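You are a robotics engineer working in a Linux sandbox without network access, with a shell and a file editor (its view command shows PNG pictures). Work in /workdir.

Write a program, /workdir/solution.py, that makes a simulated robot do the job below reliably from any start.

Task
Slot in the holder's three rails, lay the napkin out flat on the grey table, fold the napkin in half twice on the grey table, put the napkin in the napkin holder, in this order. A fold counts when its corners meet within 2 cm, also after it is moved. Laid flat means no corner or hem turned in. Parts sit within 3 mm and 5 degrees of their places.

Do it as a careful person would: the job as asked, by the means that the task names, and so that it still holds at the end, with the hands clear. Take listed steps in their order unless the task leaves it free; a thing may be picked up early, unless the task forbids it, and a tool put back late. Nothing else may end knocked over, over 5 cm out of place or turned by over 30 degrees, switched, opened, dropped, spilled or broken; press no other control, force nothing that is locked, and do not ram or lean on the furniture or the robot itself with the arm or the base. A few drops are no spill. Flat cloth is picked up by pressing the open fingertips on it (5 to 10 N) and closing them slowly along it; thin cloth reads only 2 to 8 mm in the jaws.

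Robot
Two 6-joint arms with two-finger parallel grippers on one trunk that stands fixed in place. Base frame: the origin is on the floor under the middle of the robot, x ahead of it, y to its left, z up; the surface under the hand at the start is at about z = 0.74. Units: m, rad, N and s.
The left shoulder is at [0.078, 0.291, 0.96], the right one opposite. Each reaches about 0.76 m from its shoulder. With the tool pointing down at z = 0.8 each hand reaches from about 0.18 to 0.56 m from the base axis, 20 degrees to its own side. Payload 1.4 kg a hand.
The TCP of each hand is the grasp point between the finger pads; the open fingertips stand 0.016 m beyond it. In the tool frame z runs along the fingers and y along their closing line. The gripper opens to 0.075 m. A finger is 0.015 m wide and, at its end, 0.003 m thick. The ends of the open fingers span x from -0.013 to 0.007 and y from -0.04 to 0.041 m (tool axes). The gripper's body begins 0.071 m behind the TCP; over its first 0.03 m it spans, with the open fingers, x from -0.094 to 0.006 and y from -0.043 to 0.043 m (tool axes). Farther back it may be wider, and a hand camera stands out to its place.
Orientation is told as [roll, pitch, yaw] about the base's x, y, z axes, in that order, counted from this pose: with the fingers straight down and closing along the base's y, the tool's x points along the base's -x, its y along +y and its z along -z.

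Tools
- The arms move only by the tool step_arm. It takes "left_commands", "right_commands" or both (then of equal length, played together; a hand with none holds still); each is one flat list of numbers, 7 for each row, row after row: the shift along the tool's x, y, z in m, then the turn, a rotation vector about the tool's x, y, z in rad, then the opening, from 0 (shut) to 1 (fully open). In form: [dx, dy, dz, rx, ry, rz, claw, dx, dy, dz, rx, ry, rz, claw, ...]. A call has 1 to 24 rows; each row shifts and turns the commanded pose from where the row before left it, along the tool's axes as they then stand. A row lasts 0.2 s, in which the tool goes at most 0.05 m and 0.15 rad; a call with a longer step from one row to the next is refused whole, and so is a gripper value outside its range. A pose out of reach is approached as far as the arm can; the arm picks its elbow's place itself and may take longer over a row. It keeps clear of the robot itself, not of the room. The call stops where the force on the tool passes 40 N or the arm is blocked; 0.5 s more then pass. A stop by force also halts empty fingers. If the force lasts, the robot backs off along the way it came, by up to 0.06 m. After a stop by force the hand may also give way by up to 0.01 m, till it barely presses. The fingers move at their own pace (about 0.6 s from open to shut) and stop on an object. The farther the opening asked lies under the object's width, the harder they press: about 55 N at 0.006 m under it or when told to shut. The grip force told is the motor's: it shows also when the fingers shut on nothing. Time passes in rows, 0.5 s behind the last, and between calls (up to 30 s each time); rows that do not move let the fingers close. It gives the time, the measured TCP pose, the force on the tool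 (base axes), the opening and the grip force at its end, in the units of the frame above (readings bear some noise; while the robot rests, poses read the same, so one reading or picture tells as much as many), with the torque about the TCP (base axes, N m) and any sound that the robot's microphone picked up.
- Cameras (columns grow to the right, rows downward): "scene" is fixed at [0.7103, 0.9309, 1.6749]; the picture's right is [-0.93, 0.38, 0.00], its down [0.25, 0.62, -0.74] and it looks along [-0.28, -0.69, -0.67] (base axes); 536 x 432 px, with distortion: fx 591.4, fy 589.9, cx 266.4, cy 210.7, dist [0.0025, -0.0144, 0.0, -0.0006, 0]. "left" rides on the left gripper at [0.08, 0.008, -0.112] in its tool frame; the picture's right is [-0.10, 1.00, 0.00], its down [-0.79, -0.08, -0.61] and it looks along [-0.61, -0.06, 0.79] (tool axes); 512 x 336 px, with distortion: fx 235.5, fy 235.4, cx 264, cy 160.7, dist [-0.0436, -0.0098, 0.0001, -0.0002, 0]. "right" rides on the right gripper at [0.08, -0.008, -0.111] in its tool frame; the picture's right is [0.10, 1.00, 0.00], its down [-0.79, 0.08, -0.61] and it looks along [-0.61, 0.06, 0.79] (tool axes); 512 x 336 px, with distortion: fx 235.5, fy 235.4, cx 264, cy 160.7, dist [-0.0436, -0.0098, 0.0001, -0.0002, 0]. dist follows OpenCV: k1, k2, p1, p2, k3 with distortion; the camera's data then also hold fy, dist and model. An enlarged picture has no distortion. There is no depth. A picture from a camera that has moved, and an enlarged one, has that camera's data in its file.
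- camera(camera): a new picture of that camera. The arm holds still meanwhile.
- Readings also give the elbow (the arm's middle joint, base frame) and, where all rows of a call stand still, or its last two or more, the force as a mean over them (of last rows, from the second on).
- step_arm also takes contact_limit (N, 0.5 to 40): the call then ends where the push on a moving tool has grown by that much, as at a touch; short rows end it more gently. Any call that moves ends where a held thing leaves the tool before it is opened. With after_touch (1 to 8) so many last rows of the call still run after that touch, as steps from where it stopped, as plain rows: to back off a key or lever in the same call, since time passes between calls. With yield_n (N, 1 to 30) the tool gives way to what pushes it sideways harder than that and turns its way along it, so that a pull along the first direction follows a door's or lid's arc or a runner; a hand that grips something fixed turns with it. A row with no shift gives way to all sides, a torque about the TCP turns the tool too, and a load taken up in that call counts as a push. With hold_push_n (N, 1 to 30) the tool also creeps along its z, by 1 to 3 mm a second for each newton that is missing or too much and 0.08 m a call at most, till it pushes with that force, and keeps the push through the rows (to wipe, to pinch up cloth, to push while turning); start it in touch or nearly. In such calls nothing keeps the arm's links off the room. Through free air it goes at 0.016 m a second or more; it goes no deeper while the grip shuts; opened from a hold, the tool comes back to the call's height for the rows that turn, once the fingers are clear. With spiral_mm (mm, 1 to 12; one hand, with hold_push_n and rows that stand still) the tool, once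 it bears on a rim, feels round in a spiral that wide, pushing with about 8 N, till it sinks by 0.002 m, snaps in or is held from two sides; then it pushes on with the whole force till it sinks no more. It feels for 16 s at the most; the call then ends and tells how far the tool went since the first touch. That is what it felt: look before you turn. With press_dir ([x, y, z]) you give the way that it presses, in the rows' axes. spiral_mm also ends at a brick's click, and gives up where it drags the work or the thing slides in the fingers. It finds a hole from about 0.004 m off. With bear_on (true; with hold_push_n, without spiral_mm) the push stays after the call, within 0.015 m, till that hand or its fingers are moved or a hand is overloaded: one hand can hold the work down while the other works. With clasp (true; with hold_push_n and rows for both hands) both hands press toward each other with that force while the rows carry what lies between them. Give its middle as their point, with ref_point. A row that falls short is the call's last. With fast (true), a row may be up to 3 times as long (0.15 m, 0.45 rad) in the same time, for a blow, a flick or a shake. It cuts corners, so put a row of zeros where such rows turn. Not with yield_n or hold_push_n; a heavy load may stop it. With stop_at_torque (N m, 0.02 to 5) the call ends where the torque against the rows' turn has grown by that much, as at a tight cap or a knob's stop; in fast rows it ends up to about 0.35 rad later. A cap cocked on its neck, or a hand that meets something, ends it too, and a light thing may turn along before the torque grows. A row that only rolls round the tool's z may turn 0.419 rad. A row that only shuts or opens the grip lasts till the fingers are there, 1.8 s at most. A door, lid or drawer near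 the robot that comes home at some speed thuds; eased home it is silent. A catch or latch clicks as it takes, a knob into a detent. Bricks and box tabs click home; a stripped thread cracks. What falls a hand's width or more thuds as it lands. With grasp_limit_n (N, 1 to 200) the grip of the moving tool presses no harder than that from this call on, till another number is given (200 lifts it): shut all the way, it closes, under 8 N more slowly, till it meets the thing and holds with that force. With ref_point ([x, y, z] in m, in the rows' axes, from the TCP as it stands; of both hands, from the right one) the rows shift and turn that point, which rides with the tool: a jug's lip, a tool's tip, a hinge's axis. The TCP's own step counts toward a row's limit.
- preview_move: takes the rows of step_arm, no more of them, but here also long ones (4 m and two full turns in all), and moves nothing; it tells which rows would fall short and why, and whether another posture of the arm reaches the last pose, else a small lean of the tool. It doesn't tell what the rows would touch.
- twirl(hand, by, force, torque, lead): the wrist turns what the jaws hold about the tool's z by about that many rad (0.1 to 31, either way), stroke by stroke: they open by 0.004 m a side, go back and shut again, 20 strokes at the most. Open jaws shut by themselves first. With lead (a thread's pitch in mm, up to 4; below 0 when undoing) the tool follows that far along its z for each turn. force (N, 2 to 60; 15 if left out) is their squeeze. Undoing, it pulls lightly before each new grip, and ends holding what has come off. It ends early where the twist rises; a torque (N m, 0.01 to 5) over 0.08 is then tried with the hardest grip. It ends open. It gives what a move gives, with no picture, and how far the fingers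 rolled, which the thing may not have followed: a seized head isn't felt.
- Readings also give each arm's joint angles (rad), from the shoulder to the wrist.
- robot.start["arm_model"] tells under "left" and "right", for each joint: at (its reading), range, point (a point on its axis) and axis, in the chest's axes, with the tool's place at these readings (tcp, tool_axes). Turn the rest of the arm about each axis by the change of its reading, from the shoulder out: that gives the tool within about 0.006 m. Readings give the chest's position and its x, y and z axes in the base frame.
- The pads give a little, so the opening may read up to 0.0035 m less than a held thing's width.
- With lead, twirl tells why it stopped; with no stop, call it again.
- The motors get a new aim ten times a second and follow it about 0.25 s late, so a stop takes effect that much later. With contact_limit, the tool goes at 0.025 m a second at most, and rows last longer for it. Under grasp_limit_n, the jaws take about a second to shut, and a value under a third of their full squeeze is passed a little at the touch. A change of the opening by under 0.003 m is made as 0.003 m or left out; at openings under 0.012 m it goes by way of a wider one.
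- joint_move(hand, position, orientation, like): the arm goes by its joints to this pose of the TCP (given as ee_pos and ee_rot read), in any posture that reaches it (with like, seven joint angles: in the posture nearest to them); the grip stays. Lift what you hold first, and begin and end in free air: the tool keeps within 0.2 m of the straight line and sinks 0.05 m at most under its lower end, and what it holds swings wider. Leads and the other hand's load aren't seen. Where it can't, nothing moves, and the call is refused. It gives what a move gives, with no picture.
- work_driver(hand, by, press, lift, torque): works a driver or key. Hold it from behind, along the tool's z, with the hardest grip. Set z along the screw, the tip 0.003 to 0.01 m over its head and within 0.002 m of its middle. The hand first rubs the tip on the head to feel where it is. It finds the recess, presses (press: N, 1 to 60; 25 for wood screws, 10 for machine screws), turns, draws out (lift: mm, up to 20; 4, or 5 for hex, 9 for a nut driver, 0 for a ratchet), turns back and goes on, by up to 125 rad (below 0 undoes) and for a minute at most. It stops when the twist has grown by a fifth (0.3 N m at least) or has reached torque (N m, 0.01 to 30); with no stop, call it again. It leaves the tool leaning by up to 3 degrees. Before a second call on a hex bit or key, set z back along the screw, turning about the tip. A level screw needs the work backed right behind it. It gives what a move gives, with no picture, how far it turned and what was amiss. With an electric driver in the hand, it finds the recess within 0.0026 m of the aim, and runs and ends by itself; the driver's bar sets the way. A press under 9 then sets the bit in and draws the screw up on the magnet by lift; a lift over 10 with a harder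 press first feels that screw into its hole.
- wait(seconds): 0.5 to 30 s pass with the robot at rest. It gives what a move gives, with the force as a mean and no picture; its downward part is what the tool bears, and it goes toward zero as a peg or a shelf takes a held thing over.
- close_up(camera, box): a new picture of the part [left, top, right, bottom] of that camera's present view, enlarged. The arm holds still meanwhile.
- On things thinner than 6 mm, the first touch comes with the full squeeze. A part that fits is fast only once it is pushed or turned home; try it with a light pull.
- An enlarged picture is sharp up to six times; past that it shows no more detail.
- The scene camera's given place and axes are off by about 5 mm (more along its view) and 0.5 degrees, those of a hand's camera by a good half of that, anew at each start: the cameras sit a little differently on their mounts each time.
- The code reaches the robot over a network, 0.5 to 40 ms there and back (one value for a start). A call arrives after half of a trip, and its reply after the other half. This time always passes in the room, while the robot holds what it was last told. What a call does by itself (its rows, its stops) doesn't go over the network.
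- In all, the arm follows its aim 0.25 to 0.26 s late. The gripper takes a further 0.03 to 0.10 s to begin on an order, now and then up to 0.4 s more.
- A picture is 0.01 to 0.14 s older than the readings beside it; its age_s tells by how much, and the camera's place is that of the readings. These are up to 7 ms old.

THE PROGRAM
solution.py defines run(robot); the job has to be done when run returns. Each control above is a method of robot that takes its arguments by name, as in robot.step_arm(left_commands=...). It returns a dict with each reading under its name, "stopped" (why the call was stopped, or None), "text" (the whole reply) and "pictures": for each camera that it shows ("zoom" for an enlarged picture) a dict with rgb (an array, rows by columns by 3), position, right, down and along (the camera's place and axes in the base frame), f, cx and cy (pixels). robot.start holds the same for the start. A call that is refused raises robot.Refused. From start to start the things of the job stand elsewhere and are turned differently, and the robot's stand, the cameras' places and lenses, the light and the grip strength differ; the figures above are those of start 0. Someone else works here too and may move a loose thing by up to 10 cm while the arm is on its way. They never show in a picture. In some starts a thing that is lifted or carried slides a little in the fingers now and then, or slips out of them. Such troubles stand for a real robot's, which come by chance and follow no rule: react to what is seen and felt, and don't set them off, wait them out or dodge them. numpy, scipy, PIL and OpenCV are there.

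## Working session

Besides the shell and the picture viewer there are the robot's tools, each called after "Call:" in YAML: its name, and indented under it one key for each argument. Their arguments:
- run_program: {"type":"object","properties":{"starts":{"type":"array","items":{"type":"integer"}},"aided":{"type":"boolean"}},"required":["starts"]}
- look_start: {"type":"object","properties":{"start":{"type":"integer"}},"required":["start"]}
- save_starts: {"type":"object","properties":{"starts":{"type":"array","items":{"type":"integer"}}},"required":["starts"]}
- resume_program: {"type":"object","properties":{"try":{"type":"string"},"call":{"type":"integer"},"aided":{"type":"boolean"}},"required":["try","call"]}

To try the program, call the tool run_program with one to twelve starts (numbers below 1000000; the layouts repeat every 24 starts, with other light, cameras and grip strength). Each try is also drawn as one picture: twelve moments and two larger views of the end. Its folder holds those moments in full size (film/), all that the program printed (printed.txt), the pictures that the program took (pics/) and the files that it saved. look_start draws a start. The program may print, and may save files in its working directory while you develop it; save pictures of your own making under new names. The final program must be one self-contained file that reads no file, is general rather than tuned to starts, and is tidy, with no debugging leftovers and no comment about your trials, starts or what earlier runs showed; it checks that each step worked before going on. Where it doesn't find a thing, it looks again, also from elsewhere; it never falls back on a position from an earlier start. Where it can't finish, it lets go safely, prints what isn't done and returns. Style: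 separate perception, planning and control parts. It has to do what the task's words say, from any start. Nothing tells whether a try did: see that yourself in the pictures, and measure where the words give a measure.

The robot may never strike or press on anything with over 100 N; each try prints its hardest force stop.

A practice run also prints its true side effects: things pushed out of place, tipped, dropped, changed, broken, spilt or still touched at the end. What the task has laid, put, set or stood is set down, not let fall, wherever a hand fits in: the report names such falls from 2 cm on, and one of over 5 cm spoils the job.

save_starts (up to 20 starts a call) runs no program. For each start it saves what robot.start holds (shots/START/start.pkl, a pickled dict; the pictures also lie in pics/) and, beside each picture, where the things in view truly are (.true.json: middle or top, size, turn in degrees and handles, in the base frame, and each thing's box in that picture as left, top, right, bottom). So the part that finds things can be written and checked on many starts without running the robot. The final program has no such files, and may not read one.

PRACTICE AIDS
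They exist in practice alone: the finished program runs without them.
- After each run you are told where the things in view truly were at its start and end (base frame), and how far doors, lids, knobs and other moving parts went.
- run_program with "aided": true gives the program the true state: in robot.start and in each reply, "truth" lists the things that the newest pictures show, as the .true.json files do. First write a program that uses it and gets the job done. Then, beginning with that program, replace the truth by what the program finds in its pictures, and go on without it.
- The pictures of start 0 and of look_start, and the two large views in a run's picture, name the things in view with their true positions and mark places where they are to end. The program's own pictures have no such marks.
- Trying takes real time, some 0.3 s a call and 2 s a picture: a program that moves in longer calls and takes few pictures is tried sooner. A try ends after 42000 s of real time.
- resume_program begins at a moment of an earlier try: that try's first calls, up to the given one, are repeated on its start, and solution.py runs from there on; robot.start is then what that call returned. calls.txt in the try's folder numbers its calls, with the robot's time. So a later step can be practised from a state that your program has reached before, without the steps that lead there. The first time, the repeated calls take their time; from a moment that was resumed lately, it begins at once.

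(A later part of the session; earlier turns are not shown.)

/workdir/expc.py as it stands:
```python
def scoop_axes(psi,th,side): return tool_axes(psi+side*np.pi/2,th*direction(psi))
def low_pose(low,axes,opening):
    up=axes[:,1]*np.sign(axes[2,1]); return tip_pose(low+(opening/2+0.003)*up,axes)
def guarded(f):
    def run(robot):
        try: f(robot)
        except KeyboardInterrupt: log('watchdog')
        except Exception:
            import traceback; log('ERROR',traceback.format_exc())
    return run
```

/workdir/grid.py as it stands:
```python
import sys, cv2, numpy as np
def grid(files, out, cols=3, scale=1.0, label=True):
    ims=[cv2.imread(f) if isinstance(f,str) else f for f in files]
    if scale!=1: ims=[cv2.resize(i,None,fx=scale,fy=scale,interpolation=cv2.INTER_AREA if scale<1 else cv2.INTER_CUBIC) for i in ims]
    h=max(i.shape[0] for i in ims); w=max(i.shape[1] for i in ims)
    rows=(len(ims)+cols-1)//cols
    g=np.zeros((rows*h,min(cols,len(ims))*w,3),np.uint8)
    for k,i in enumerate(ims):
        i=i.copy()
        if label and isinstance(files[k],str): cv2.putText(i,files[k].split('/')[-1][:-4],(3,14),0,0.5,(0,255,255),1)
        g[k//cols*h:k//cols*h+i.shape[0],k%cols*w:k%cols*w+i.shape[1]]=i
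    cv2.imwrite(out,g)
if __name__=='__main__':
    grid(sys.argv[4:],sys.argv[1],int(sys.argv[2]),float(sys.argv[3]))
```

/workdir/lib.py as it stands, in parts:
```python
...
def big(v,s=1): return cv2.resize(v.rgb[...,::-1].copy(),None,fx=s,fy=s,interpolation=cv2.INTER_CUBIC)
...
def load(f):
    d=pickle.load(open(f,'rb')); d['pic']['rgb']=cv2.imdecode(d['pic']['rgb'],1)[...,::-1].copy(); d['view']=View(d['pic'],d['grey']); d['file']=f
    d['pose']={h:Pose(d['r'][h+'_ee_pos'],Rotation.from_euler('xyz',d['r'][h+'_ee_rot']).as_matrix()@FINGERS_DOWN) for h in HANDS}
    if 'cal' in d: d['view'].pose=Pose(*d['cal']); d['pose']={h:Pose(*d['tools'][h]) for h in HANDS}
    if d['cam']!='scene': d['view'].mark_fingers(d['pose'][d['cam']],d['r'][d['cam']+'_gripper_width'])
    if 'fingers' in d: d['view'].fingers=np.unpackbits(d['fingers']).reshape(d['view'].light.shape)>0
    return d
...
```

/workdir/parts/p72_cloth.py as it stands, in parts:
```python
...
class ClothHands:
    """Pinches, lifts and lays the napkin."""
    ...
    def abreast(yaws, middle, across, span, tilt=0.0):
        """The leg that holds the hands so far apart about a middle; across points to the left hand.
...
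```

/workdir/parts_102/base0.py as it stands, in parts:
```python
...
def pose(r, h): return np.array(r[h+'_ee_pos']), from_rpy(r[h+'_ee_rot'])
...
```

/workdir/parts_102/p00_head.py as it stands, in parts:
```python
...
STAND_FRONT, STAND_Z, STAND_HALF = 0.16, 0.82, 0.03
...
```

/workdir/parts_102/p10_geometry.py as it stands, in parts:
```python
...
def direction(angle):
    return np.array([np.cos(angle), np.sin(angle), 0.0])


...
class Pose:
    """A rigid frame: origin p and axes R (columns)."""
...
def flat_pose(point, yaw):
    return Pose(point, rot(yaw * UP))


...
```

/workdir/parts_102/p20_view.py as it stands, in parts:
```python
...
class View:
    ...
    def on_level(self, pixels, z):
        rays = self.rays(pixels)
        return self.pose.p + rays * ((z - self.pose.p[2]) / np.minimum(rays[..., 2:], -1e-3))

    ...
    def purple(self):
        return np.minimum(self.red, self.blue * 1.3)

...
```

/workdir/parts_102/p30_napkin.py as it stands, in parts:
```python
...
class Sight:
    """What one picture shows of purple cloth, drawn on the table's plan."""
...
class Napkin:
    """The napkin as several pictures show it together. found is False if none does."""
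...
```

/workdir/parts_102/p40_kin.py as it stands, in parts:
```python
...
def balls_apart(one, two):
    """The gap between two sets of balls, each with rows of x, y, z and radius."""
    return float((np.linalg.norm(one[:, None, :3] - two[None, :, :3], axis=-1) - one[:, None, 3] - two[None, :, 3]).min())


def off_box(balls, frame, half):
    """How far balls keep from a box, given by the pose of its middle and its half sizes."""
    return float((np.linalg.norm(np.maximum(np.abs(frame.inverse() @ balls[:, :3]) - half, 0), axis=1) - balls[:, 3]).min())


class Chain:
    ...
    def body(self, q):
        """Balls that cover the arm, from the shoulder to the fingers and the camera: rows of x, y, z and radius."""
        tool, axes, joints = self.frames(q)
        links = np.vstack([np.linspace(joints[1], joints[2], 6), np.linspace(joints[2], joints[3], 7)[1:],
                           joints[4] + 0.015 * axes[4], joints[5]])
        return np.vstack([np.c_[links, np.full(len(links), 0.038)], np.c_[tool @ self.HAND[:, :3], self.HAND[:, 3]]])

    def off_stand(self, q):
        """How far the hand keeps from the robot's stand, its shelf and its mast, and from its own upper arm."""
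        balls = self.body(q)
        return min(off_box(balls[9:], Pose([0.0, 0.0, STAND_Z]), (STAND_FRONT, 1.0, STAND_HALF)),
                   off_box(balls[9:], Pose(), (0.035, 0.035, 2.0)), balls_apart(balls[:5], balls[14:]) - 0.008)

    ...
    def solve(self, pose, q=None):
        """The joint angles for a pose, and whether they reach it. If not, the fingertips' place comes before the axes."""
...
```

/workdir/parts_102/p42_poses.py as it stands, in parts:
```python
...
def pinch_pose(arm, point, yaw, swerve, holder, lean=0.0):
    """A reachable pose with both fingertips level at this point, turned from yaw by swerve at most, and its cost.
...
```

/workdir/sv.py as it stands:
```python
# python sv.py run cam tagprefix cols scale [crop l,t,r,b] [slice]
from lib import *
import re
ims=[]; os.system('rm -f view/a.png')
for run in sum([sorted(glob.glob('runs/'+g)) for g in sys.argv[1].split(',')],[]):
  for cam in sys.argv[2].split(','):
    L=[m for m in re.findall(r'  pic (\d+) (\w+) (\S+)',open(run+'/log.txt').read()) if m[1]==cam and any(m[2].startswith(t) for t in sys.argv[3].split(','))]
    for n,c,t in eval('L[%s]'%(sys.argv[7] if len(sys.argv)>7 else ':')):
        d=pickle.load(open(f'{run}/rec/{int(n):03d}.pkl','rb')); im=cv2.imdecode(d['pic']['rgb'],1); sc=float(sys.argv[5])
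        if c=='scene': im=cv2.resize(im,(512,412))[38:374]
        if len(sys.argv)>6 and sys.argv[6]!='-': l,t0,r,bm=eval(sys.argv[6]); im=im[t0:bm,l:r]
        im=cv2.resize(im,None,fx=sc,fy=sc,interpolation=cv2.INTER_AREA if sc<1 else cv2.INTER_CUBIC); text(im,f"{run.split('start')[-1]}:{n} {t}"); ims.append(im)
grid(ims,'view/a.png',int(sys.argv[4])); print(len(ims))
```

```bash
cd /workdir && for s in 102 106 103; do echo == $s; grep -h -E "COMB|PULL|SHEET|NAPKIN (check|z-comb)" runs/103_start$s/log.txt | cut -c1-150 | sed 's/place.*//; s/sides.*//; s/NAPKIN //' | tail -n +3; done | awk 'length>3' | grep -v -E "open 0.[345].* top 0.7[789]" | head -90; grep -h -E "z-comb.* open" runs/103_start122/log.txt | head -6 | cut -c1-140; grep -h SHEET runs/103_start122/log.txt | sed -n 3p;  python sv.py '103_start102,103_start106,103_start103' scene z-check 8 0.47 - 1:
```

```text
== 102
check1 open 0.74 top 0.769 [[508, -101, 744], [446, -425, 741], [266, -387, 741], [290, -55, 741]] 
SHEET [ 350. -238.] -0.18 [263. 328.] rim [37. 31. 27. 24. 21.] unseen 0 
PULL 0.0 -0.2
COMB [240. 228.] [502. 454.] edge 0.201 way 0.128 [True, True]
z-comb open 0.56 top 0.747 [[389, -96, 744], [342, -422, 741], [180, -373, 562], [187, -48, 610]] 
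z-comb open 1.0 top 0.747 [[545, -79, 747], [566, -405, 741], [230, -428, 741], [212, -92, 742]] 
check1 open 1.0 top 0.747 [[545, -76, 747], [566, -405, 741], [230, -428, 741], [212, -93, 742]] 
SHEET [ 390. -250.] 0.06 [334. 329.] rim [4. 3. 2. 2. 2.] unseen 0 
check1 open 0.82 top 0.769 [[293, -59, 745], [283, -386, 742], [518, -388, 741], [506, -51, 741]] 
SHEET [ 380. -224.] -0.0 [279. 325.] rim [16. 11. 11. 10.  9.] unseen 0 
check1 open 0.62 top 0.773 [[271, -62, 759], [293, -382, 772], [451, -400, 741], [457, -66, 741]] 
SHEET [ 353. -234.] 0.0 [215. 330.] rim [20. 17. 14. 13. 13.] unseen 0 
PULL 0.0 -0.04
COMB [254. 258.] [460. 452.] edge 0.201 way 0.126 [True, True]
z-comb open 0.51 top 0.76 [[175, -79, 560], [192, -388, 558], [347, -399, 741], [338, -82, 760]] 
z-comb open 0.98 top 0.755 [[215, -72, 741], [225, -408, 741], [557, -392, 741], [549, -68, 741]] 
check1 open 0.98 top 0.756 [[217, -71, 741], [225, -407, 741], [558, -394, 741], [547, -64, 741]] 
SHEET [ 388. -236.] 0.04 [334. 327.] rim [18. 13.  6.  6.  5.] unseen 0 
check1 open 0.79 top 0.769 [[499, -49, 749], [529, -383, 741], [293, -395, 742], [278, -66, 756]] 
SHEET [ 384. -230.] 0.06 [271. 329.] rim [20. 12. 12. 11. 11.] unseen 0 
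check1 open 0.8 top 0.772 [[491, -46, 750], [499, -380, 741], [261, -379, 742], [275, -53, 756]] 
SHEET [ 361. -220.] 0.01 [281. 324.] rim [26. 23. 19. 15. 10.] unseen 1 
check1 open 0.63 top 0.775 [[445, -40, 749], [486, -371, 741], [290, -381, 760], [256, -70, 775]] 
SHEET [ 359. -225.] 0.09 [226. 316.] rim [24. 23. 20. 20. 18.] unseen 0 
check1 open 0.73 top 0.771 [[294, -56, 743], [286, -365, 742], [505, -371, 741], [495, -42, 741]] 
SHEET [ 383. -216.] 0.04 [247. 323.] rim [11. 10. 10.  8.  8.] unseen 2 
check1 open 0.73 top 0.771 [[281, -58, 742], [272, -367, 742], [490, -372, 741], [480, -48, 741]] 
SHEET [ 367. -219.] 0.04 [248. 322.] rim [13. 13. 12.  9.  7.] unseen 1 
check1 open 0.77 top 0.77 [[500, -54, 742], [461, -341, 742], [275, -389, 747], [278, -64, 743]] 
SHEET [ 375. -229.] 0.01 [269. 330.] rim [59. 45. 40. 28. 22.] unseen 0 
== 106
SHEET [ 435. -134.] -0.25 [234. 237.] rim [95. 78. 78. 61. 61.] unseen 0 
SHEET [ 428. -117.] -0.04 [228. 239.] rim [62. 49. 49. 45. 37.] unseen 3 
SHEET [ 379. -193.] 0.02 [247. 319.] rim [135. 120. 116. 105. 103.] unseen 0 
check1 open 0.76 top 0.773 [[538, -317, 742], [490, 11, 741], [281, -39, 743], [300, -331, 760]] 
SHEET [ 383. -173.] 0.17 [277. 327.] rim [27. 18. 17. 17. 17.] unseen 0 
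PULL -0.02 0.15
COMB [252. 260.] [496. 524.] edge 0.145 way 0.226 [True, True]
z-comb open 0.97 top 0.75 [[587, -327, 741], [562, 5, 741], [234, -34, 747], [270, -355, 742]] 
check1 open 0.97 top 0.751 [[591, -324, 743], [563, 5, 741], [235, -32, 747], [271, -355, 742]] 
SHEET [ 417. -173.] 0.14 [332. 330.] rim [6. 6. 6. 5. 5.] unseen 2 
check1 open 0.83 top 0.767 [[538, -336, 741], [538, -2, 741], [290, -10, 741], [238, -314, 741]] 
SHEET [ 402. -167.] 0.02 [282. 334.] rim [12.  9.  8.  7.  7.] unseen 3 
check1 open 0.62 top 0.773 [[456, -337, 741], [486, -17, 741], [305, -22, 741], [237, -317, 741]] 
SHEET [ 374. -179.] -0.07 [217. 331.] rim [14. 11.  9.  9.  7.] unseen 3 
PULL -0.02 -0.08
COMB [274. 262.] [480. 464.] edge 0.145 way 0.194 [True, True]
z-comb open 0.83 top 0.76 [[622, -330, 742], [575, -13, 741], [370, -45, 741], [299, -349, 746]] 
check1 open 0.83 top 0.76 [[624, -331, 741], [575, -11, 741], [370, -45, 741], [298, -349, 746]] 
SHEET [ 448. -186.] 0.13 [316. 320.] rim [68. 60. 52. 43. 38.] unseen 2 
check1 open 0.69 top 0.772 [[302, -340, 741], [298, -18, 741], [555, -74, 741], [493, -303, 753]] 
SHEET [ 400. -186.] -0.05 [284. 305.] rim [42. 36. 29. 26. 23.] unseen 0 
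PULL -0.02 0.01
COMB [260. 260.] [492. 494.] edge 0.144 way 0.223 [True, True]
z-comb open 0.85 top 0.76 [[262, -348, 741], [309, -18, 741], [598, -63, 741], [579, -301, 754]] 
check1 open 0.86 top 0.76 [[262, -348, 741], [309, -18, 741], [602, -63, 741], [580, -300, 755]] 
SHEET [ 441. -195.] -0.1 [317. 318.] rim [32. 31. 30. 29. 21.] unseen 1 
== 103
check1 open 0.54 top 0.769 [[390, 64, 741], [502, -233, 741], [329, -283, 744], [254, 23, 741]] 
SHEET [ 374. -103.] 0.32 [207. 316.] rim [42. 36. 30. 26. 26.] unseen 0 
check1 open 0.61 top 0.768 [[341, 48, 744], [336, -274, 741], [556, -185, 750], [454, 37, 761]] 
SHEET [400. -87.] 0.32 [270. 301.] rim [69. 59. 51. 47. 47.] unseen 0 
SHEET [ 376. -106.] 0.25 [200. 281.] rim [22. 21. 17. 13. 13.] unseen 0 
check1 open 0.67 top 0.772 [[479, 71, 741], [511, -250, 741], [324, -279, 745], [276, -32, 760]] 
SHEET [ 406. -109.] 0.13 [243. 319.] rim [35. 30. 29. 26. 25.] unseen 0 
PULL -0.02 -0.01
COMB [294. 268.] [514. 512.] edge 0.159 way 0.228 [True, True]
z-comb open 0.56 top 0.762 [[277, 56, 762], [348, -238, 744], [129, -293, 621], [168, -16, 579]] 
z-comb open 0.98 top 0.75 [[537, 70, 743], [623, -238, 741], [307, -332, 741], [221, -14, 741]] 
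check1 open 0.98 top 0.749 [[539, 70, 743], [625, -241, 742], [307, -332, 741], [223, -13, 741]] 
SHEET [ 443. -125.] 0.28 [332. 329.] rim [9. 5. 5. 5. 4.] unseen 1 
check1 open 0.73 top 0.762 [[289, 39, 746], [321, -271, 741], [517, -297, 746], [523, 37, 741]] 
SHEET [ 414. -124.] 0.02 [249. 334.] rim [16. 13. 12. 10.  9.] unseen 0 
PULL -0.02 -0.16
COMB [294. 278.] [538. 508.] edge 0.159 way 0.224 [True, True]
z-comb open 0.58 top 0.767 [[167, 34, 746], [243, -268, 741], [369, -294, 748], [378, 42, 741]] 
z-comb open 0.56 top 0.766 [[413, 8, 747], [528, -279, 741], [664, -274, 742], [605, 45, 741]] 
check1 open 0.57 top 0.764 [[411, 7, 746], [527, -279, 741], [666, -274, 744], [605, 45, 741]] 
SHEET [ 550. -127.] 0.2 [216. 326.] rim [55. 45. 39. 37. 32.] unseen 0 
check1 open 0.58 top 0.762 [[267, 44, 746], [355, -251, 741], [495, -253, 742], [499, 39, 741]] 
SHEET [ 392. -104.] 0.03 [235. 315.] rim [65. 55. 47. 46. 36.] unseen 1 
check1 open 0.78 top 0.767 [[521, 57, 741], [534, -272, 755], [333, -291, 742], [322, 32, 743]] 
SHEET [ 419. -114.] 0.1 [266. 331.] rim [14.  6.  5.  4.  4.] unseen 0 
PULL -0.02 -0.07
COMB [286. 280.] [542. 528.] edge 0.159 way 0.244 [True, True]
NAPKIN z-comb open 0.6 top 0.754 [[429, 42, 754], [444, -285, 741], [250, -296, 611], [220, 18, 609]] sides [256. 328. 234. 315.]
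NAPKIN z-comb-free open 0.59 top 0.754 [[424, 43, 754], [443, -283, 741], [252, -299, 611], [225, 16, 601]] sides [252. 327. 232. 316.]
NAPKIN z-comb open 0.98 top 0.757 [[600, 38, 754], [624, -282, 741], [292, -311, 741], [288, 18, 757]] sides [313. 321. 333. 329.]
NAPKIN z-comb open 0.64 top 0.747 [[229, 39, 608], [235, -291, 611], [446, -286, 744], [436, 45, 741]] sides [246. 330. 249. 331.]
NAPKIN z-comb-free open 0.62 top 0.747 [[239, 38, 606], [248, -291, 608], [445, -286, 744], [435, 46, 741]] sides [238. 329. 239. 332.]
NAPKIN z-comb open 0.99 top 0.748 [[278, 30, 741], [284, -304, 741], [616, -296, 743], [606, 35, 741]] sides [328. 334. 332. 331.]
SHEET [ 444. -132.] 0.05 [336. 332.] rim [10.  4.  4.  4.  4.] unseen 0 place [ 422. -130.] 0.0
30
```

View /workdir/view/a.png

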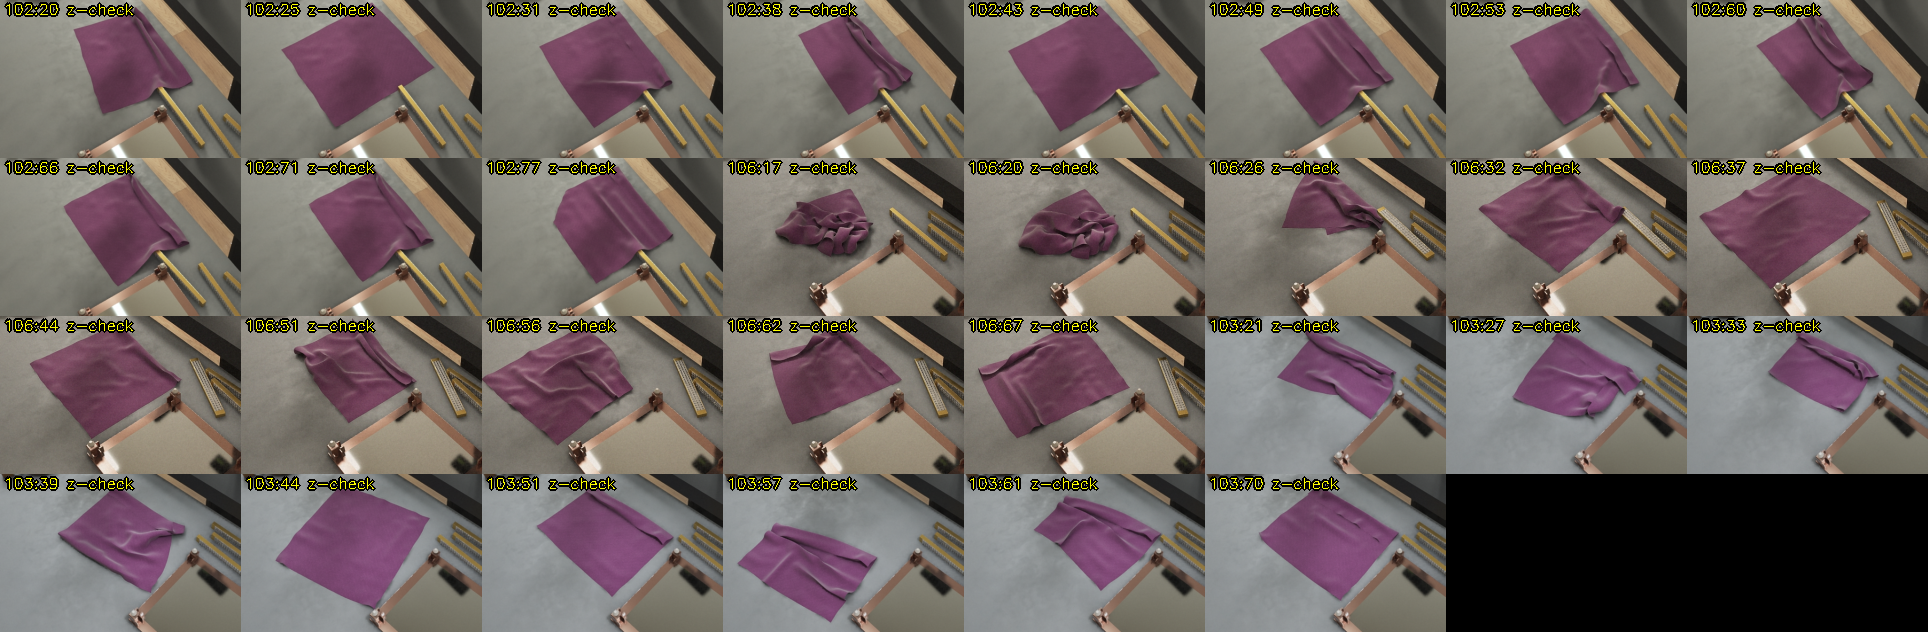

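```bash
cd /workdir && cat lib.py | head -40; grep -n -E "pic (3[0-5]) |AREA|TAKE|TOW|GRIPS" runs/103_start102/log.txt | head -14 | cut -c1-150;  grep -n -E "pic (4[3-8]) " runs/103_start106/log.txt
```

```text
import glob,pickle,json,sys,time,os
src=''.join(open(f).read() for f in sorted(glob.glob('/workdir/parts/p[0-9]*.py')))
exec(compile(src,'all_parts','exec'))
from grid import grid
np.set_printoptions(precision=4, suppress=True, linewidth=170)
def big(v,s=1): return cv2.resize(v.rgb[...,::-1].copy(),None,fx=s,fy=s,interpolation=cv2.INTER_CUBIC)
def dots(im,P,col,s=1,r=1):
    for p in np.reshape(P,(-1,2)): cv2.circle(im,tuple((((p+.5)*s-.5)*16).astype(int)),int(r*16),col,-1,cv2.LINE_AA,4)
def text(im,t,y=14): cv2.putText(im,t,(3,y),0,0.5,(0,0,0),3); cv2.putText(im,t,(3,y),0,0.5,(0,255,255),1)
def load(f):
    d=pickle.load(open(f,'rb')); d['pic']['rgb']=cv2.imdecode(d['pic']['rgb'],1)[...,::-1].copy(); d['view']=View(d['pic'],d['grey']); d['file']=f
    d['pose']={h:Pose(d['r'][h+'_ee_pos'],Rotation.from_euler('xyz',d['r'][h+'_ee_rot']).as_matrix()@FINGERS_DOWN) for h in HANDS}
    if 'cal' in d: d['view'].pose=Pose(*d['cal']); d['pose']={h:Pose(*d['tools'][h]) for h in HANDS}
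    if d['cam']!='scene': d['view'].mark_fingers(d['pose'][d['cam']],d['r'][d['cam']+'_gripper_width'])
    if 'fingers' in d: d['view'].fingers=np.unpackbits(d['fingers']).reshape(d['view'].light.shape)>0
    return d
def recs(run): return [load(f) for f in sorted(glob.glob(f'/workdir/runs/{run}/rec/*.pkl'))]
def shot(k):
    return pickle.load(open(f'/workdir/shots/{k}/start.pkl','rb')), json.load(open(f'/workdir/shots/{k}/pics/000_scene.true.json'))['things']
66:AREA 0.31
68:GRIPS [([0.344, -0.154], 1.7, 0.4), ([0.44, -0.369], 1.0, 0.3)] toward*:32
156:AREA 0.75
210:AREA 1.03
212:GRIPS [([0.553, -0.077], 0.9, 0.48), ([0.562, -0.408], 0.7, 0.0)] towardf*:01
256:  pic 30 scene z-hang
269:  pic 31 scene z-check
275:  pic 32 left survey1
276:  pic 33 right survey1
281:  pic 34 right survey1
283:AREA 0.73
285:GRIPS [([0.258, -0.054], 4.5, 0.0), ([0.231, -0.386], 0.7, 0.0)] toward:ab
288:  pic 35 left hover
340:AREA 0.62
363:  pic 43 scene z-hang
376:  pic 44 scene z-check
382:  pic 45 left survey1
383:  pic 46 right survey1
386:  pic 47 right survey1
393:  pic 48 left hover
```

```bash
cd /workdir && cat > t78.py <<'EOF'
from lib import *
ims=[]
for run,ns in (('103_start102',(32,33,34)),('103_start106',(45,46,47))):
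    R=[load(f'runs/{run}/rec/{n:03d}.pkl') for n in ns]; S=[Sight(r['view']) for r in R]; N=Napkin(S)
    for r in R: ims.append(cv2.resize(big(r['view']),(384,252)))
    known=np.any([s.known for s in S],axis=0); im=np.dstack([known*90,known*90,N.mask*255]).astype(np.uint8)[20:272,80:464]
    ims.append(im)
grid(ims,'view/a.png',4)
EOF
python t78.py
```

```text
(no output)
```

View /workdir/view/a.png

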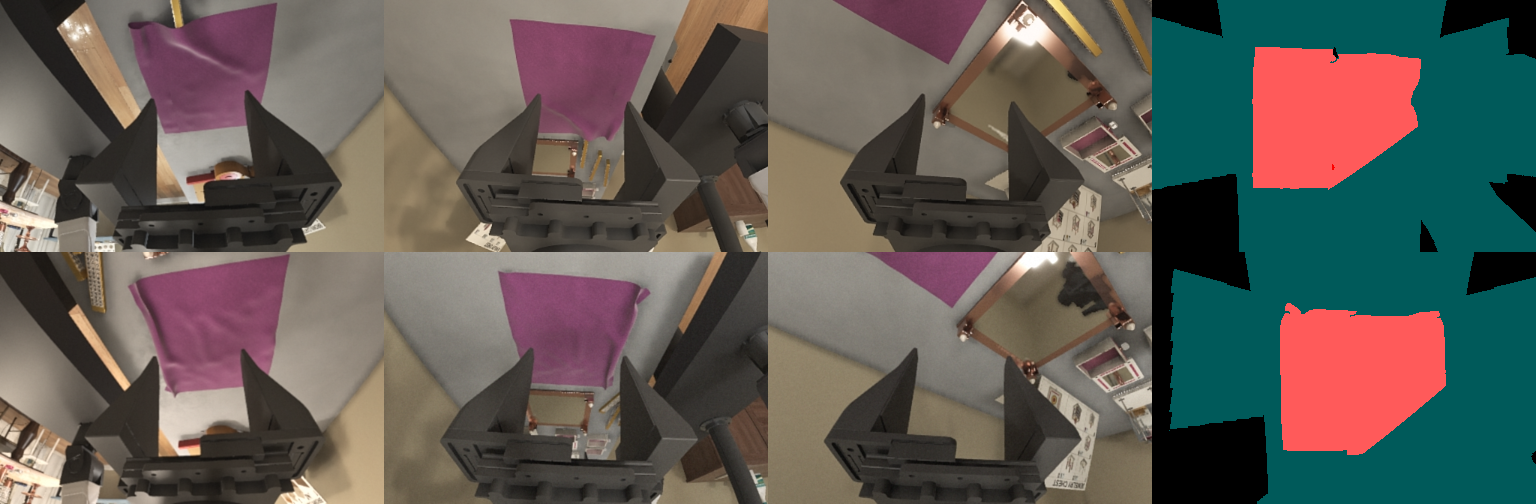

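```bash
cd /workdir && cat parts/p20*; cat > t79.py <<'EOF'
from lib import *
r=load('runs/103_start102/rec/034.pkl'); v=r['view']; S=Sight(v)
print(v.purple[20,220],v.rgb[20,220],S.level,S.cloth.sum(),(S.purple>.18).sum(),v.pose.p,v.fingers[20,220], v.on_level(np.array([[240,85.]]),.741))
r=load('runs/103_start102/rec/033.pkl'); v=r['view']; S=Sight(v); print(v.purple[80,260],v.rgb[80,260],S.level)
EOF
python t79.py
```

```text
# =============================================================================
# Perception: pictures and colours
# =============================================================================

class View:
    """A picture with its camera model. grey is the table's colour in that camera."""

    def __init__(self, picture, grey=None):
        self.rgb = picture["rgb"]
        axes = np.array([picture["right"], picture["down"], picture["along"]], float).T
        self.pose = Pose(picture["position"], Rotation.from_matrix(axes).as_matrix())
        self.focal = np.array([picture["f"], picture.get("fy", picture["f"])], float)
        self.centre = np.array([picture["cx"], picture["cy"]], float)
        self.dist = np.array(picture.get("dist", np.zeros(5)), float)
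        self.size = np.array(self.rgb.shape[1::-1])
        level = max(np.percentile(self.rgb[..., 1], 75), 1.0) if grey is None else np.exp(grey[2])
        logs = np.log(cv2.GaussianBlur(self.rgb.astype(np.float32), (0, 0), 0.6 if level > 80 else 0.9) + np.float32(0.05 * level))
        red, blue = logs[..., 0] - logs[..., 1], logs[..., 2] - logs[..., 1]
        self.light = logs[..., 1]
        self.grey = self.table_colour(red, blue) if grey is None else grey
        self.red, self.blue = red - np.float32(self.grey[0]), blue - np.float32(self.grey[1])
        self.light = self.light - np.float32(self.grey[2])
        self.fingers = np.zeros(self.light.shape, bool)

    def mark_fingers(self, tool, width):
        """Marks what the gripper that carries the camera hides."""
        parts = [[[0.018, y, z] for y in np.linspace(-0.052, 0.052, 5) for z in (-0.067, -0.1)]]
        parts += [[[x, side * (width / 2 + y), z] for x, y, z in FINGER_SHAPE] for side in (-1, 1)]
        self.mark_hulls(tool, [parts[0], parts[1] + parts[2]] if width < 0.02 else parts, 0.022)

    def mark_hulls(self, frame, parts, margin):
        """Marks what the hulls of these sets of points in a frame hide, and margin rad round them."""
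        mask = np.zeros(self.light.shape, np.uint8)
        for part in parts:
            cv2.fillConvexPoly(mask, cv2.convexHull(self.project(frame @ part).astype(np.int32)), 1)
        width = 2 * int(margin * self.focal[0]) + 1
        self.fingers |= cv2.dilate(mask, cv2.getStructuringElement(cv2.MORPH_ELLIPSE, (width, width))) > 0

    def mark_balls(self, balls):
        """Marks what balls, rows of x, y, z and radius, may hide."""
        mask = self.fingers.astype(np.uint8)
        for centre, radius in zip(balls[:, :3], balls[:, 3] + 0.018):
            depth = (centre - self.pose.p) @ self.pose.R[:, 2]
            if depth > 0.5 * norm(centre - self.pose.p):
                cv2.circle(mask, tuple(int(v) for v in self.project(centre)), int(self.focal[0] * radius / depth), 1, -1)
        self.fingers = mask > 0

    def table_colour(self, red, blue):
        """The commonest colour where the table in front of the robot must lie."""
        x, y = np.meshgrid(np.linspace(0.28, 0.72, 45), np.linspace(-0.55, 0.55, 110))
        pixels = self.project(np.c_[x.ravel(), y.ravel(), np.full(x.size, TABLE_Z)])
        u, v = np.round(pixels[self.shows(pixels)]).astype(int).T
        colours = np.c_[red[v, u], blue[v, u], self.light[v, u]]
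        bright = np.percentile(self.light, 75)
        colours = colours[(np.abs(colours[:, :2]).max(axis=1) < 0.25) & (colours[:, 2] > bright - 0.5)
                          & (self.rgb[v, u].max(axis=1) < 245)]
        if len(colours) < 20:
            return np.array([0.0, 0.0, bright])
        trials = colours[::max(1, len(colours) // 150)]
        near = np.abs(trials[:, None, :2] - colours[None, :, :2]).max(axis=2) < 0.02
        return np.median(colours[near[near.sum(axis=1).argmax()]], axis=0)

    def placed(self, pose):
        """The same picture, taken to be seen from another camera pose."""
        other = copy.copy(self)
        other.pose = pose
        return other

    def project(self, points):
        local = (np.asarray(points, float) - self.pose.p) @ self.pose.R
        x, y = (local[..., i] / np.maximum(local[..., 2], 1e-4) for i in (0, 1))
        k1, k2, p1, p2 = self.dist[:4]
        r2 = np.minimum(x * x + y * y, 2.2)
        scale = 1 + k1 * r2 + k2 * r2 * r2
        bent = np.stack([x * scale + 2 * p1 * x * y + p2 * (r2 + 2 * x * x),
                         y * scale + 2 * p2 * x * y + p1 * (r2 + 2 * y * y)], axis=-1)
        return np.clip(bent * self.focal + self.centre, -1e4, 1e4)

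    def rays(self, pixels):
        bent = (np.asarray(pixels, float) - self.centre) / self.focal
        straight = bent
        for _ in range(6):
            r2 = (straight ** 2).sum(axis=-1, keepdims=True)
            straight = bent / (1 + self.dist[0] * r2 + self.dist[1] * r2 * r2)
        return np.concatenate([straight, np.ones_like(straight[..., :1])], axis=-1) @ self.pose.R.T

    def on_level(self, pixels, z):
        rays = self.rays(pixels)
        return self.pose.p + rays * ((z - self.pose.p[2]) / np.minimum(rays[..., 2:], -1e-3))

    def shows(self, pixels, margin=1):
        return ((pixels >= margin) & (pixels <= self.size - 1 - margin)).all(axis=-1)

    def sample(self, image, pixels):
        """Values of an image of this view at the pixels; 0 outside."""
        pixels = np.asarray(pixels, np.float32)
        grid = pixels if pixels.ndim == 3 else pixels.reshape(-1, 1, 2)
        values = cv2.remap(image.astype(np.float32, copy=False), grid, None, cv2.INTER_LINEAR)
        return values.reshape(pixels.shape[:-1])

    @property
    def purple(self):
        return np.minimum(self.red, self.blue * 1.3)

    @property
    def gold(self):
        return np.maximum(-self.blue - 0.5 * np.maximum(self.red, 0), 0) * (self.red > -0.08)

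    @property
    def brass(self):
        """High on a rail's top, whether that shows gold or glares white."""
        return self.gold + self.light

    @property
    def glitter(self):
        return cv2.GaussianBlur(np.abs(self.light - cv2.GaussianBlur(self.light, (0, 0), 1.6)), (0, 0), 1.2)

    @property
    def copper(self):
        return np.clip(self.red, -0.05, 0.3) * (self.blue < 0.1) * (self.blue > -0.4) * np.minimum(np.exp(self.light + 0.7), 1)


class Chart:
    """A level grid over the table: rows along x, columns along y."""

    def __init__(self, low, high, cell):
        self.low, self.cell = np.array(low[:2], float), cell
        self.shape = tuple(np.ceil((np.array(high[:2]) - self.low) / cell).astype(int) + 1)

    def points(self, z):
        return self.point(np.moveaxis(np.indices(self.shape), 0, -1), z)

    def point(self, index, z):
        xy = self.low + self.cell * np.asarray(index, float)
        return np.concatenate([xy, np.full_like(xy[..., :1], z)], axis=-1)

    def index(self, points):
        return (np.asarray(points, float)[..., :2] - self.low) / self.cell

    def draw(self, view, image, z):
        return view.sample(image, view.project(self.points(z)))


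def find_steps(view, image, points, along, toward, reach, least):
    """Looks across model edges for the image's rise in the direction toward.

    Gives the pixels found, the edges' normals in the picture, and which of them count."""
    pixels = view.project(points)
    tangent = view.project(points + 1e-3 * along) - pixels
    tangent /= np.maximum(np.linalg.norm(tangent, axis=1, keepdims=True), 1e-9)
    normal = tangent[:, ::-1] * [1, -1]
    normal *= np.where(((view.project(points + 1e-3 * toward) - pixels) * normal).sum(axis=1) < 0, -1, 1)[:, None]
    offsets = np.arange(-reach - 3, reach + 3.01, 0.5)
    lines = pixels[:, None] + offsets[None, :, None] * normal[:, None]
    profile = sum(view.sample(image, lines + side * tangent[:, None]) for side in (-1.5, 0, 1.5)) / 3
    rise = ndimage.gaussian_filter1d(profile, 2.0, axis=1, order=1)[:, 5:-5] * 6
    best = (rise * (1 - 0.3 * (offsets[5:-5] / (reach + 1)) ** 2))[:, 1:-1].argmax(axis=1) + 1
    before, peak, after = (rise[np.arange(len(best)), best + i] for i in (-1, 0, 1))
    fine = np.clip(0.5 * (before - after) / np.minimum(before - 2 * peak + after, -1e-6), -1, 1)
    found = pixels + (offsets[5:-5][best] + 0.5 * fine)[:, None] * normal
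    return found, normal, view.shows(found, 4) & view.shows(pixels, 4) & (peak > least)


def fit_edges(view, frame, points, found, normal, guess, slack, pivot, scale):
    """Moves a frame so that its points fall on the edges found.

    slack tells how far it may well be from the guess (shift, then turn about the pivot).
    Gives the frame, the errors in pixels and the fit's covariance for errors of one pixel."""
    def pose_of(v):
        return guess.turned(v[3:], pivot).shifted(v[:3])

    def misfit(v):
        return ((view.project(pose_of(v) @ points) - found) * normal).sum(axis=1)

    turn = rotvec(frame.R @ guess.R.T)
    v = np.r_[frame.p - guess.turned(turn, pivot).p, turn]
    for _ in range(6):
        errors = misfit(v)
        slopes = np.array([(misfit(v + 1e-5 * axis) - errors) / 1e-5 for axis in np.eye(6)]).T
        weights = 1 / (1 + (errors / scale) ** 2) ** 2 / max(scale, 1.0) ** 2
        normal_matrix = slopes.T @ (weights[:, None] * slopes) + np.diag(1 / np.square(slack))
        v = v - np.linalg.solve(normal_matrix, slopes.T @ (weights * errors) + v / np.square(slack))
    return pose_of(v), misfit(v), np.linalg.inv(normal_matrix)
0.5264516 [103  54  76] 0.25238076 2519 3265 [ 0.3756 -0.108   1.0314] False [[ 0.5048 -0.0539  0.741 ]]
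0.54192525 [135  71 101] 0.2384173
```

```bash
cd /workdir && cat hm.py | head; cat > t79.py <<'EOF'
from hm import *
for yc in (-.125,-.177,-.23):
 for tilt in (-.3,-.45,-.6,-.8):
  for x in (.18,.2,.22,.24):
    out=[]
    for yl,yr in ((-1.57,1.57),(-1.0,1.0),(-2.0,2.0),(0,0),(1.0,-1.57)):
        leg=ClothHands.abreast({L:yl,R:yr},np.array([x,yc,.752]),direction(np.pi/2),.3,tilt)
        for a,w in leg.items():
            q,ok=a.chain.solve(w.pose); out.append(f"{a.chain.off_stand(q)*1000:3.0f}{' ' if ok else '*'}")
        out.append('|')
    if yc==-.177 or tilt==-.45: print(yc,tilt,x,''.join(out))
EOF
python t79.py
```

```text
from lib import *
from scipy.spatial import cKDTree
exec(open('expc.py').read())
st=pickle.load(open(glob.glob('shots/*/start.pkl')[0],'rb'))
L,R=[Arm(h,st) for h in HANDS]
def box(lo,hi,n=.008): return np.stack(np.meshgrid(*[np.linspace(a,b,max(2,int((b-a)/n)+1)) for a,b in zip(lo,hi)]),-1).reshape(-1,3)
F=np.array(FINGER_SHAPE); w=np.random.RandomState(0).dirichlet([.25]*len(F),400); F=np.vstack([F,w@F])
BODY=np.vstack([box((-.094,-.043,-.101),(.006,.043,-.071)),box((-.078,-.033,-.2),(-.01,.033,-.1)),box((0,-.012,-.13),(.1,.012,-.11)),box((.068,-.02,-.135),(.103,.02,-.1))])
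def cloud(p,op): return p@np.vstack([BODY,F+[0,op/2,0],(F+[0,op/2,0])*[1,-1,1]])
def gap(p,op,q,oq): return cKDTree(cloud(p,op)).query(cloud(q,oq))[0].min()
-0.125 -0.45 0.18  13  13 | 13  13 | -1  -1 | 13  13 | 13  13 |
-0.125 -0.45 0.2  31  31 | 31  31 | 15  15 | 31  31 | 31  31 |
-0.125 -0.45 0.22  50  50 | 50  50 | 34  34 | 50  50 | 50  50 |
-0.125 -0.45 0.24  69  69 | 69  69 | 54  54 | 69  69 | 69  69 |
-0.177 -0.3 0.18   2   2 | 10  10 |-10 -10 | 10  10 | 10   2 |
-0.177 -0.3 0.2  21  21 | 28  28 | -0  -0 | 28  28 | 28  21 |
-0.177 -0.3 0.22  41  41 | 47  47 | 18  18 | 44  44 | 47  41 |
-0.177 -0.3 0.24  61  61 | 66  66 | 37  37 | 52  52 | 66  61 |
-0.177 -0.45 0.18  13  13 | 13  13 | -1  -1 | 13  13 | 13  13 |
-0.177 -0.45 0.2  31  31 | 31  31 | 15  15 | 31  31 | 31  31 |
-0.177 -0.45 0.22  50  50 | 50  50 | 34  34 | 50  50 | 50  50 |
-0.177 -0.45 0.24  69  69 | 69  69 | 54  54 | 69  69 | 69  69 |
-0.177 -0.6 0.18  16  16 | 16  16 | 13  13 | 16  16 | 16  16 |
-0.177 -0.6 0.2  34  34 | 34  34 | 31  31 | 34  34 | 34  34 |
-0.177 -0.6 0.22  53  53 | 53  53 | 51  51 | 53  53 | 53  53 |
-0.177 -0.6 0.24  72  72 | 72  72 | 70  70 | 72  72 | 72  72 |
-0.177 -0.8 0.18  20  20 | 20  20 | 20  20 | 20  20 | 20  20 |
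-0.177 -0.8 0.2  38  38 | 38  38 | 38  38 | 38  38 | 38  38 |
-0.177 -0.8 0.22  56* 57 | 56* 57 | 57  57 | 57  57 | 57  57 |
-0.177 -0.8 0.24  75* 76 | 75* 76 | 75* 76 | 75* 76 | 76  76 |
-0.23 -0.45 0.18  13  13 | 13  13 | -1  -0*| 13  13 | 13  13 |
-0.23 -0.45 0.2  31  31 | 31  31 | 15  19*| 31  31 | 31  31 |
-0.23 -0.45 0.22  50  50 | 50  50 | 34  39*| 50  50 | 50  50 |
-0.23 -0.45 0.24  69  69 | 69  69 | 54  59*| 69  69 | 69  69 |
```

```bash
cd /workdir && grep -h -B2 -A2 -E "TEXT.*body" runs/103_start103/log.txt runs/103_start118/log.txt | cut -c1-170 | sed 's/lag=.*//; s/approached as far as the arm can//' | head -32; cat > t79.py <<'EOF'
from hm import *
H=flat_pose([.44,.205,.74],0)
for a,y in ((L,-.03),(R,-.22)):
  for x in (.19,.2,.218,.24):
    out=[]
    for yaw in (0,-.3,-.6,-.9):
        p=pinch_pose(a,[x,y,.74],yaw*a.side,0,H)[0]
        if p: q=a.chain.solve(p)[0]; b=a.chain.body(q); out.append(f"lean {np.arccos(-p.R[2,2]):.1f} shelf {off_box(b[9:], Pose([0.0, 0.0, STAND_Z]), (STAND_FRONT, 1.0, STAND_HALF))*1000:.0f} arm {balls_apart(b[:5], b[14:])*1000:.0f} cam {(b[14,:3]*1000).round()}")
    print(a.name,x,' | '.join(out))
EOF
python t79.py
```

```text
    t=254.5 real=547 l n=1 tip=[238.9 -31.7 752.9] miss=[ 2.  -0.3  2.1] rot=[-0.4  0.   0.2] 
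    t=256.0 real=550 l n=5 tip=[238.7 -30.9 740.1] miss=[ 2.2 -1.1 -6.1] rot=[-0.5 -0.2 -0. ] 
    TEXT left hand out of reach, : row 2 (row 2: the arm would meet the robot's body; short by 0.008 m and 0.017 rad)
    t=256.9 real=552 l n=7 tip=[238.5 -31.9 739.5] miss=[0.3 0.9 0.6] rot=[-0.5  0.1 -0.1] 
  RESYNC left [ 0.  2.  1. -5.  6.  2.] 257.6 
--
  pressed left [-0.3  0.6 -1.9] tilt 0.1
  pressed right [-0.4  0.7 -0.5] tilt -0.5
    TEXT left hand out of reach, : row 15 (row 15: the arm would meet the robot's body; short by 0.013 m and 0.035 rad)
    t=345.0 real=687 l n=21 tip=[279.  -35.  739.2] miss=[-79.5  -0.6  -1.2] rot=[ 0.  12.9 -0.3] 
    t=345.0 real=687 r n=21 tip=[ 273.5 -223.4  742.1] miss=[-75.1  -1.6  -2.1] rot=[-0.  12.6  0. ] 
--
  pressed left [-0.1  0.5  0.2] tilt 0.4
  pressed right [-0.9 -0.7 -0.7] tilt -0.4
    TEXT left hand out of reach, : row 12 (row 12: the arm would meet the robot's body; short by 0.006 m and 0.017 rad)
    t=342.5 real=691 l n=16 tip=[267.4 -22.8 741. ] miss=[-41.8  -2.7  -0.2] rot=[-0.6  9.7 -0.2] 
    t=342.5 real=691 r n=16 tip=[ 266.3 -219.3  739.5] miss=[-44.6  -0.   -0.7] rot=[ 0.6 10.3  0.1] 
--
  pressed left [ 0.9 -0.8  0.2] tilt 0.1
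  pressed right [ 0.1 -0.1 -0.2] tilt -0.1
    TEXT left hand out of reach, : row 12 (row 12: the arm would meet the robot's body; short by 0.013 m and 0.052 rad)
    t=451.8 real=865 l n=15 tip=[270.2 -24.5 740.8] miss=[-44.5  -3.9   0.2] rot=[-0.7 10.8 -0.1] 
    t=451.8 real=865 r n=15 tip=[ 267.6 -218.9  739.5] miss=[-43.2  -0.   -0. ] rot=[ 0.6  9.9 -0.3] 
left 0.19 lean 0.3 shelf 25 arm 217 cam [271. -30. 863.] | lean 0.3 shelf 23 arm 191 cam [267. -54. 863.] | lean 0.3 shelf 20 arm 167 cam [257. -76. 863.]
left 0.2 lean 0.2 shelf 25 arm 226 cam [268. -30. 870.] | lean 0.2 shelf 25 arm 202 cam [265. -50. 870.] | lean 0.2 shelf 25 arm 182 cam [256. -69. 870.] | lean 0.3 shelf 22 arm 149 cam [250. -93. 863.]
left 0.218 lean 0.2 shelf 25 arm 225 cam [286. -30. 870.] | lean 0.2 shelf 25 arm 200 cam [283. -50. 870.] | lean 0.2 shelf 26 arm 178 cam [274. -69. 870.] | lean 0.2 shelf 30 arm 165 cam [260. -83. 870.]
left 0.24 lean 0.2 shelf 30 arm 220 cam [308. -30. 870.] | lean 0.2 shelf 31 arm 194 cam [305. -50. 870.] | lean 0.1 shelf 23 arm 190 cam [285. -61. 876.] | lean 0.0 shelf 20 arm 191 cam [265. -62. 881.]
right 0.19 lean 0.2 shelf 19 arm 56 cam [ 258. -220.  870.] | lean 0.2 shelf 18 arm 47 cam [ 255. -200.  870.] | lean 0.2 shelf 15 arm 44 cam [ 246. -181.  870.] | lean 0.4 shelf 18 arm 67 cam [ 248. -147.  854.]
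right 0.2 lean 0.2 shelf 25 arm 61 cam [ 268. -220.  870.] | lean 0.2 shelf 25 arm 52 cam [ 265. -200.  870.] | lean 0.2 shelf 25 arm 51 cam [ 256. -182.  870.] | lean 0.2 shelf 16 arm 56 cam [ 242. -167.  870.]
right 0.218 lean 0.2 shelf 25 arm 72 cam [ 286. -220.  870.] | lean 0.2 shelf 25 arm 64 cam [ 283. -200.  870.] | lean 0.2 shelf 26 arm 64 cam [ 274. -181.  870.] | lean 0.1 shelf 20 arm 65 cam [ 252. -177.  876.]
right 0.24 lean 0.2 shelf 30 arm 87 cam [ 308. -220.  870.] | lean 0.2 shelf 31 arm 80 cam [ 305. -200.  870.] | lean 0.1 shelf 23 arm 73 cam [ 285. -189.  876.] | lean 0.0 shelf 20 arm 79 cam [ 265. -188.  881.]
```

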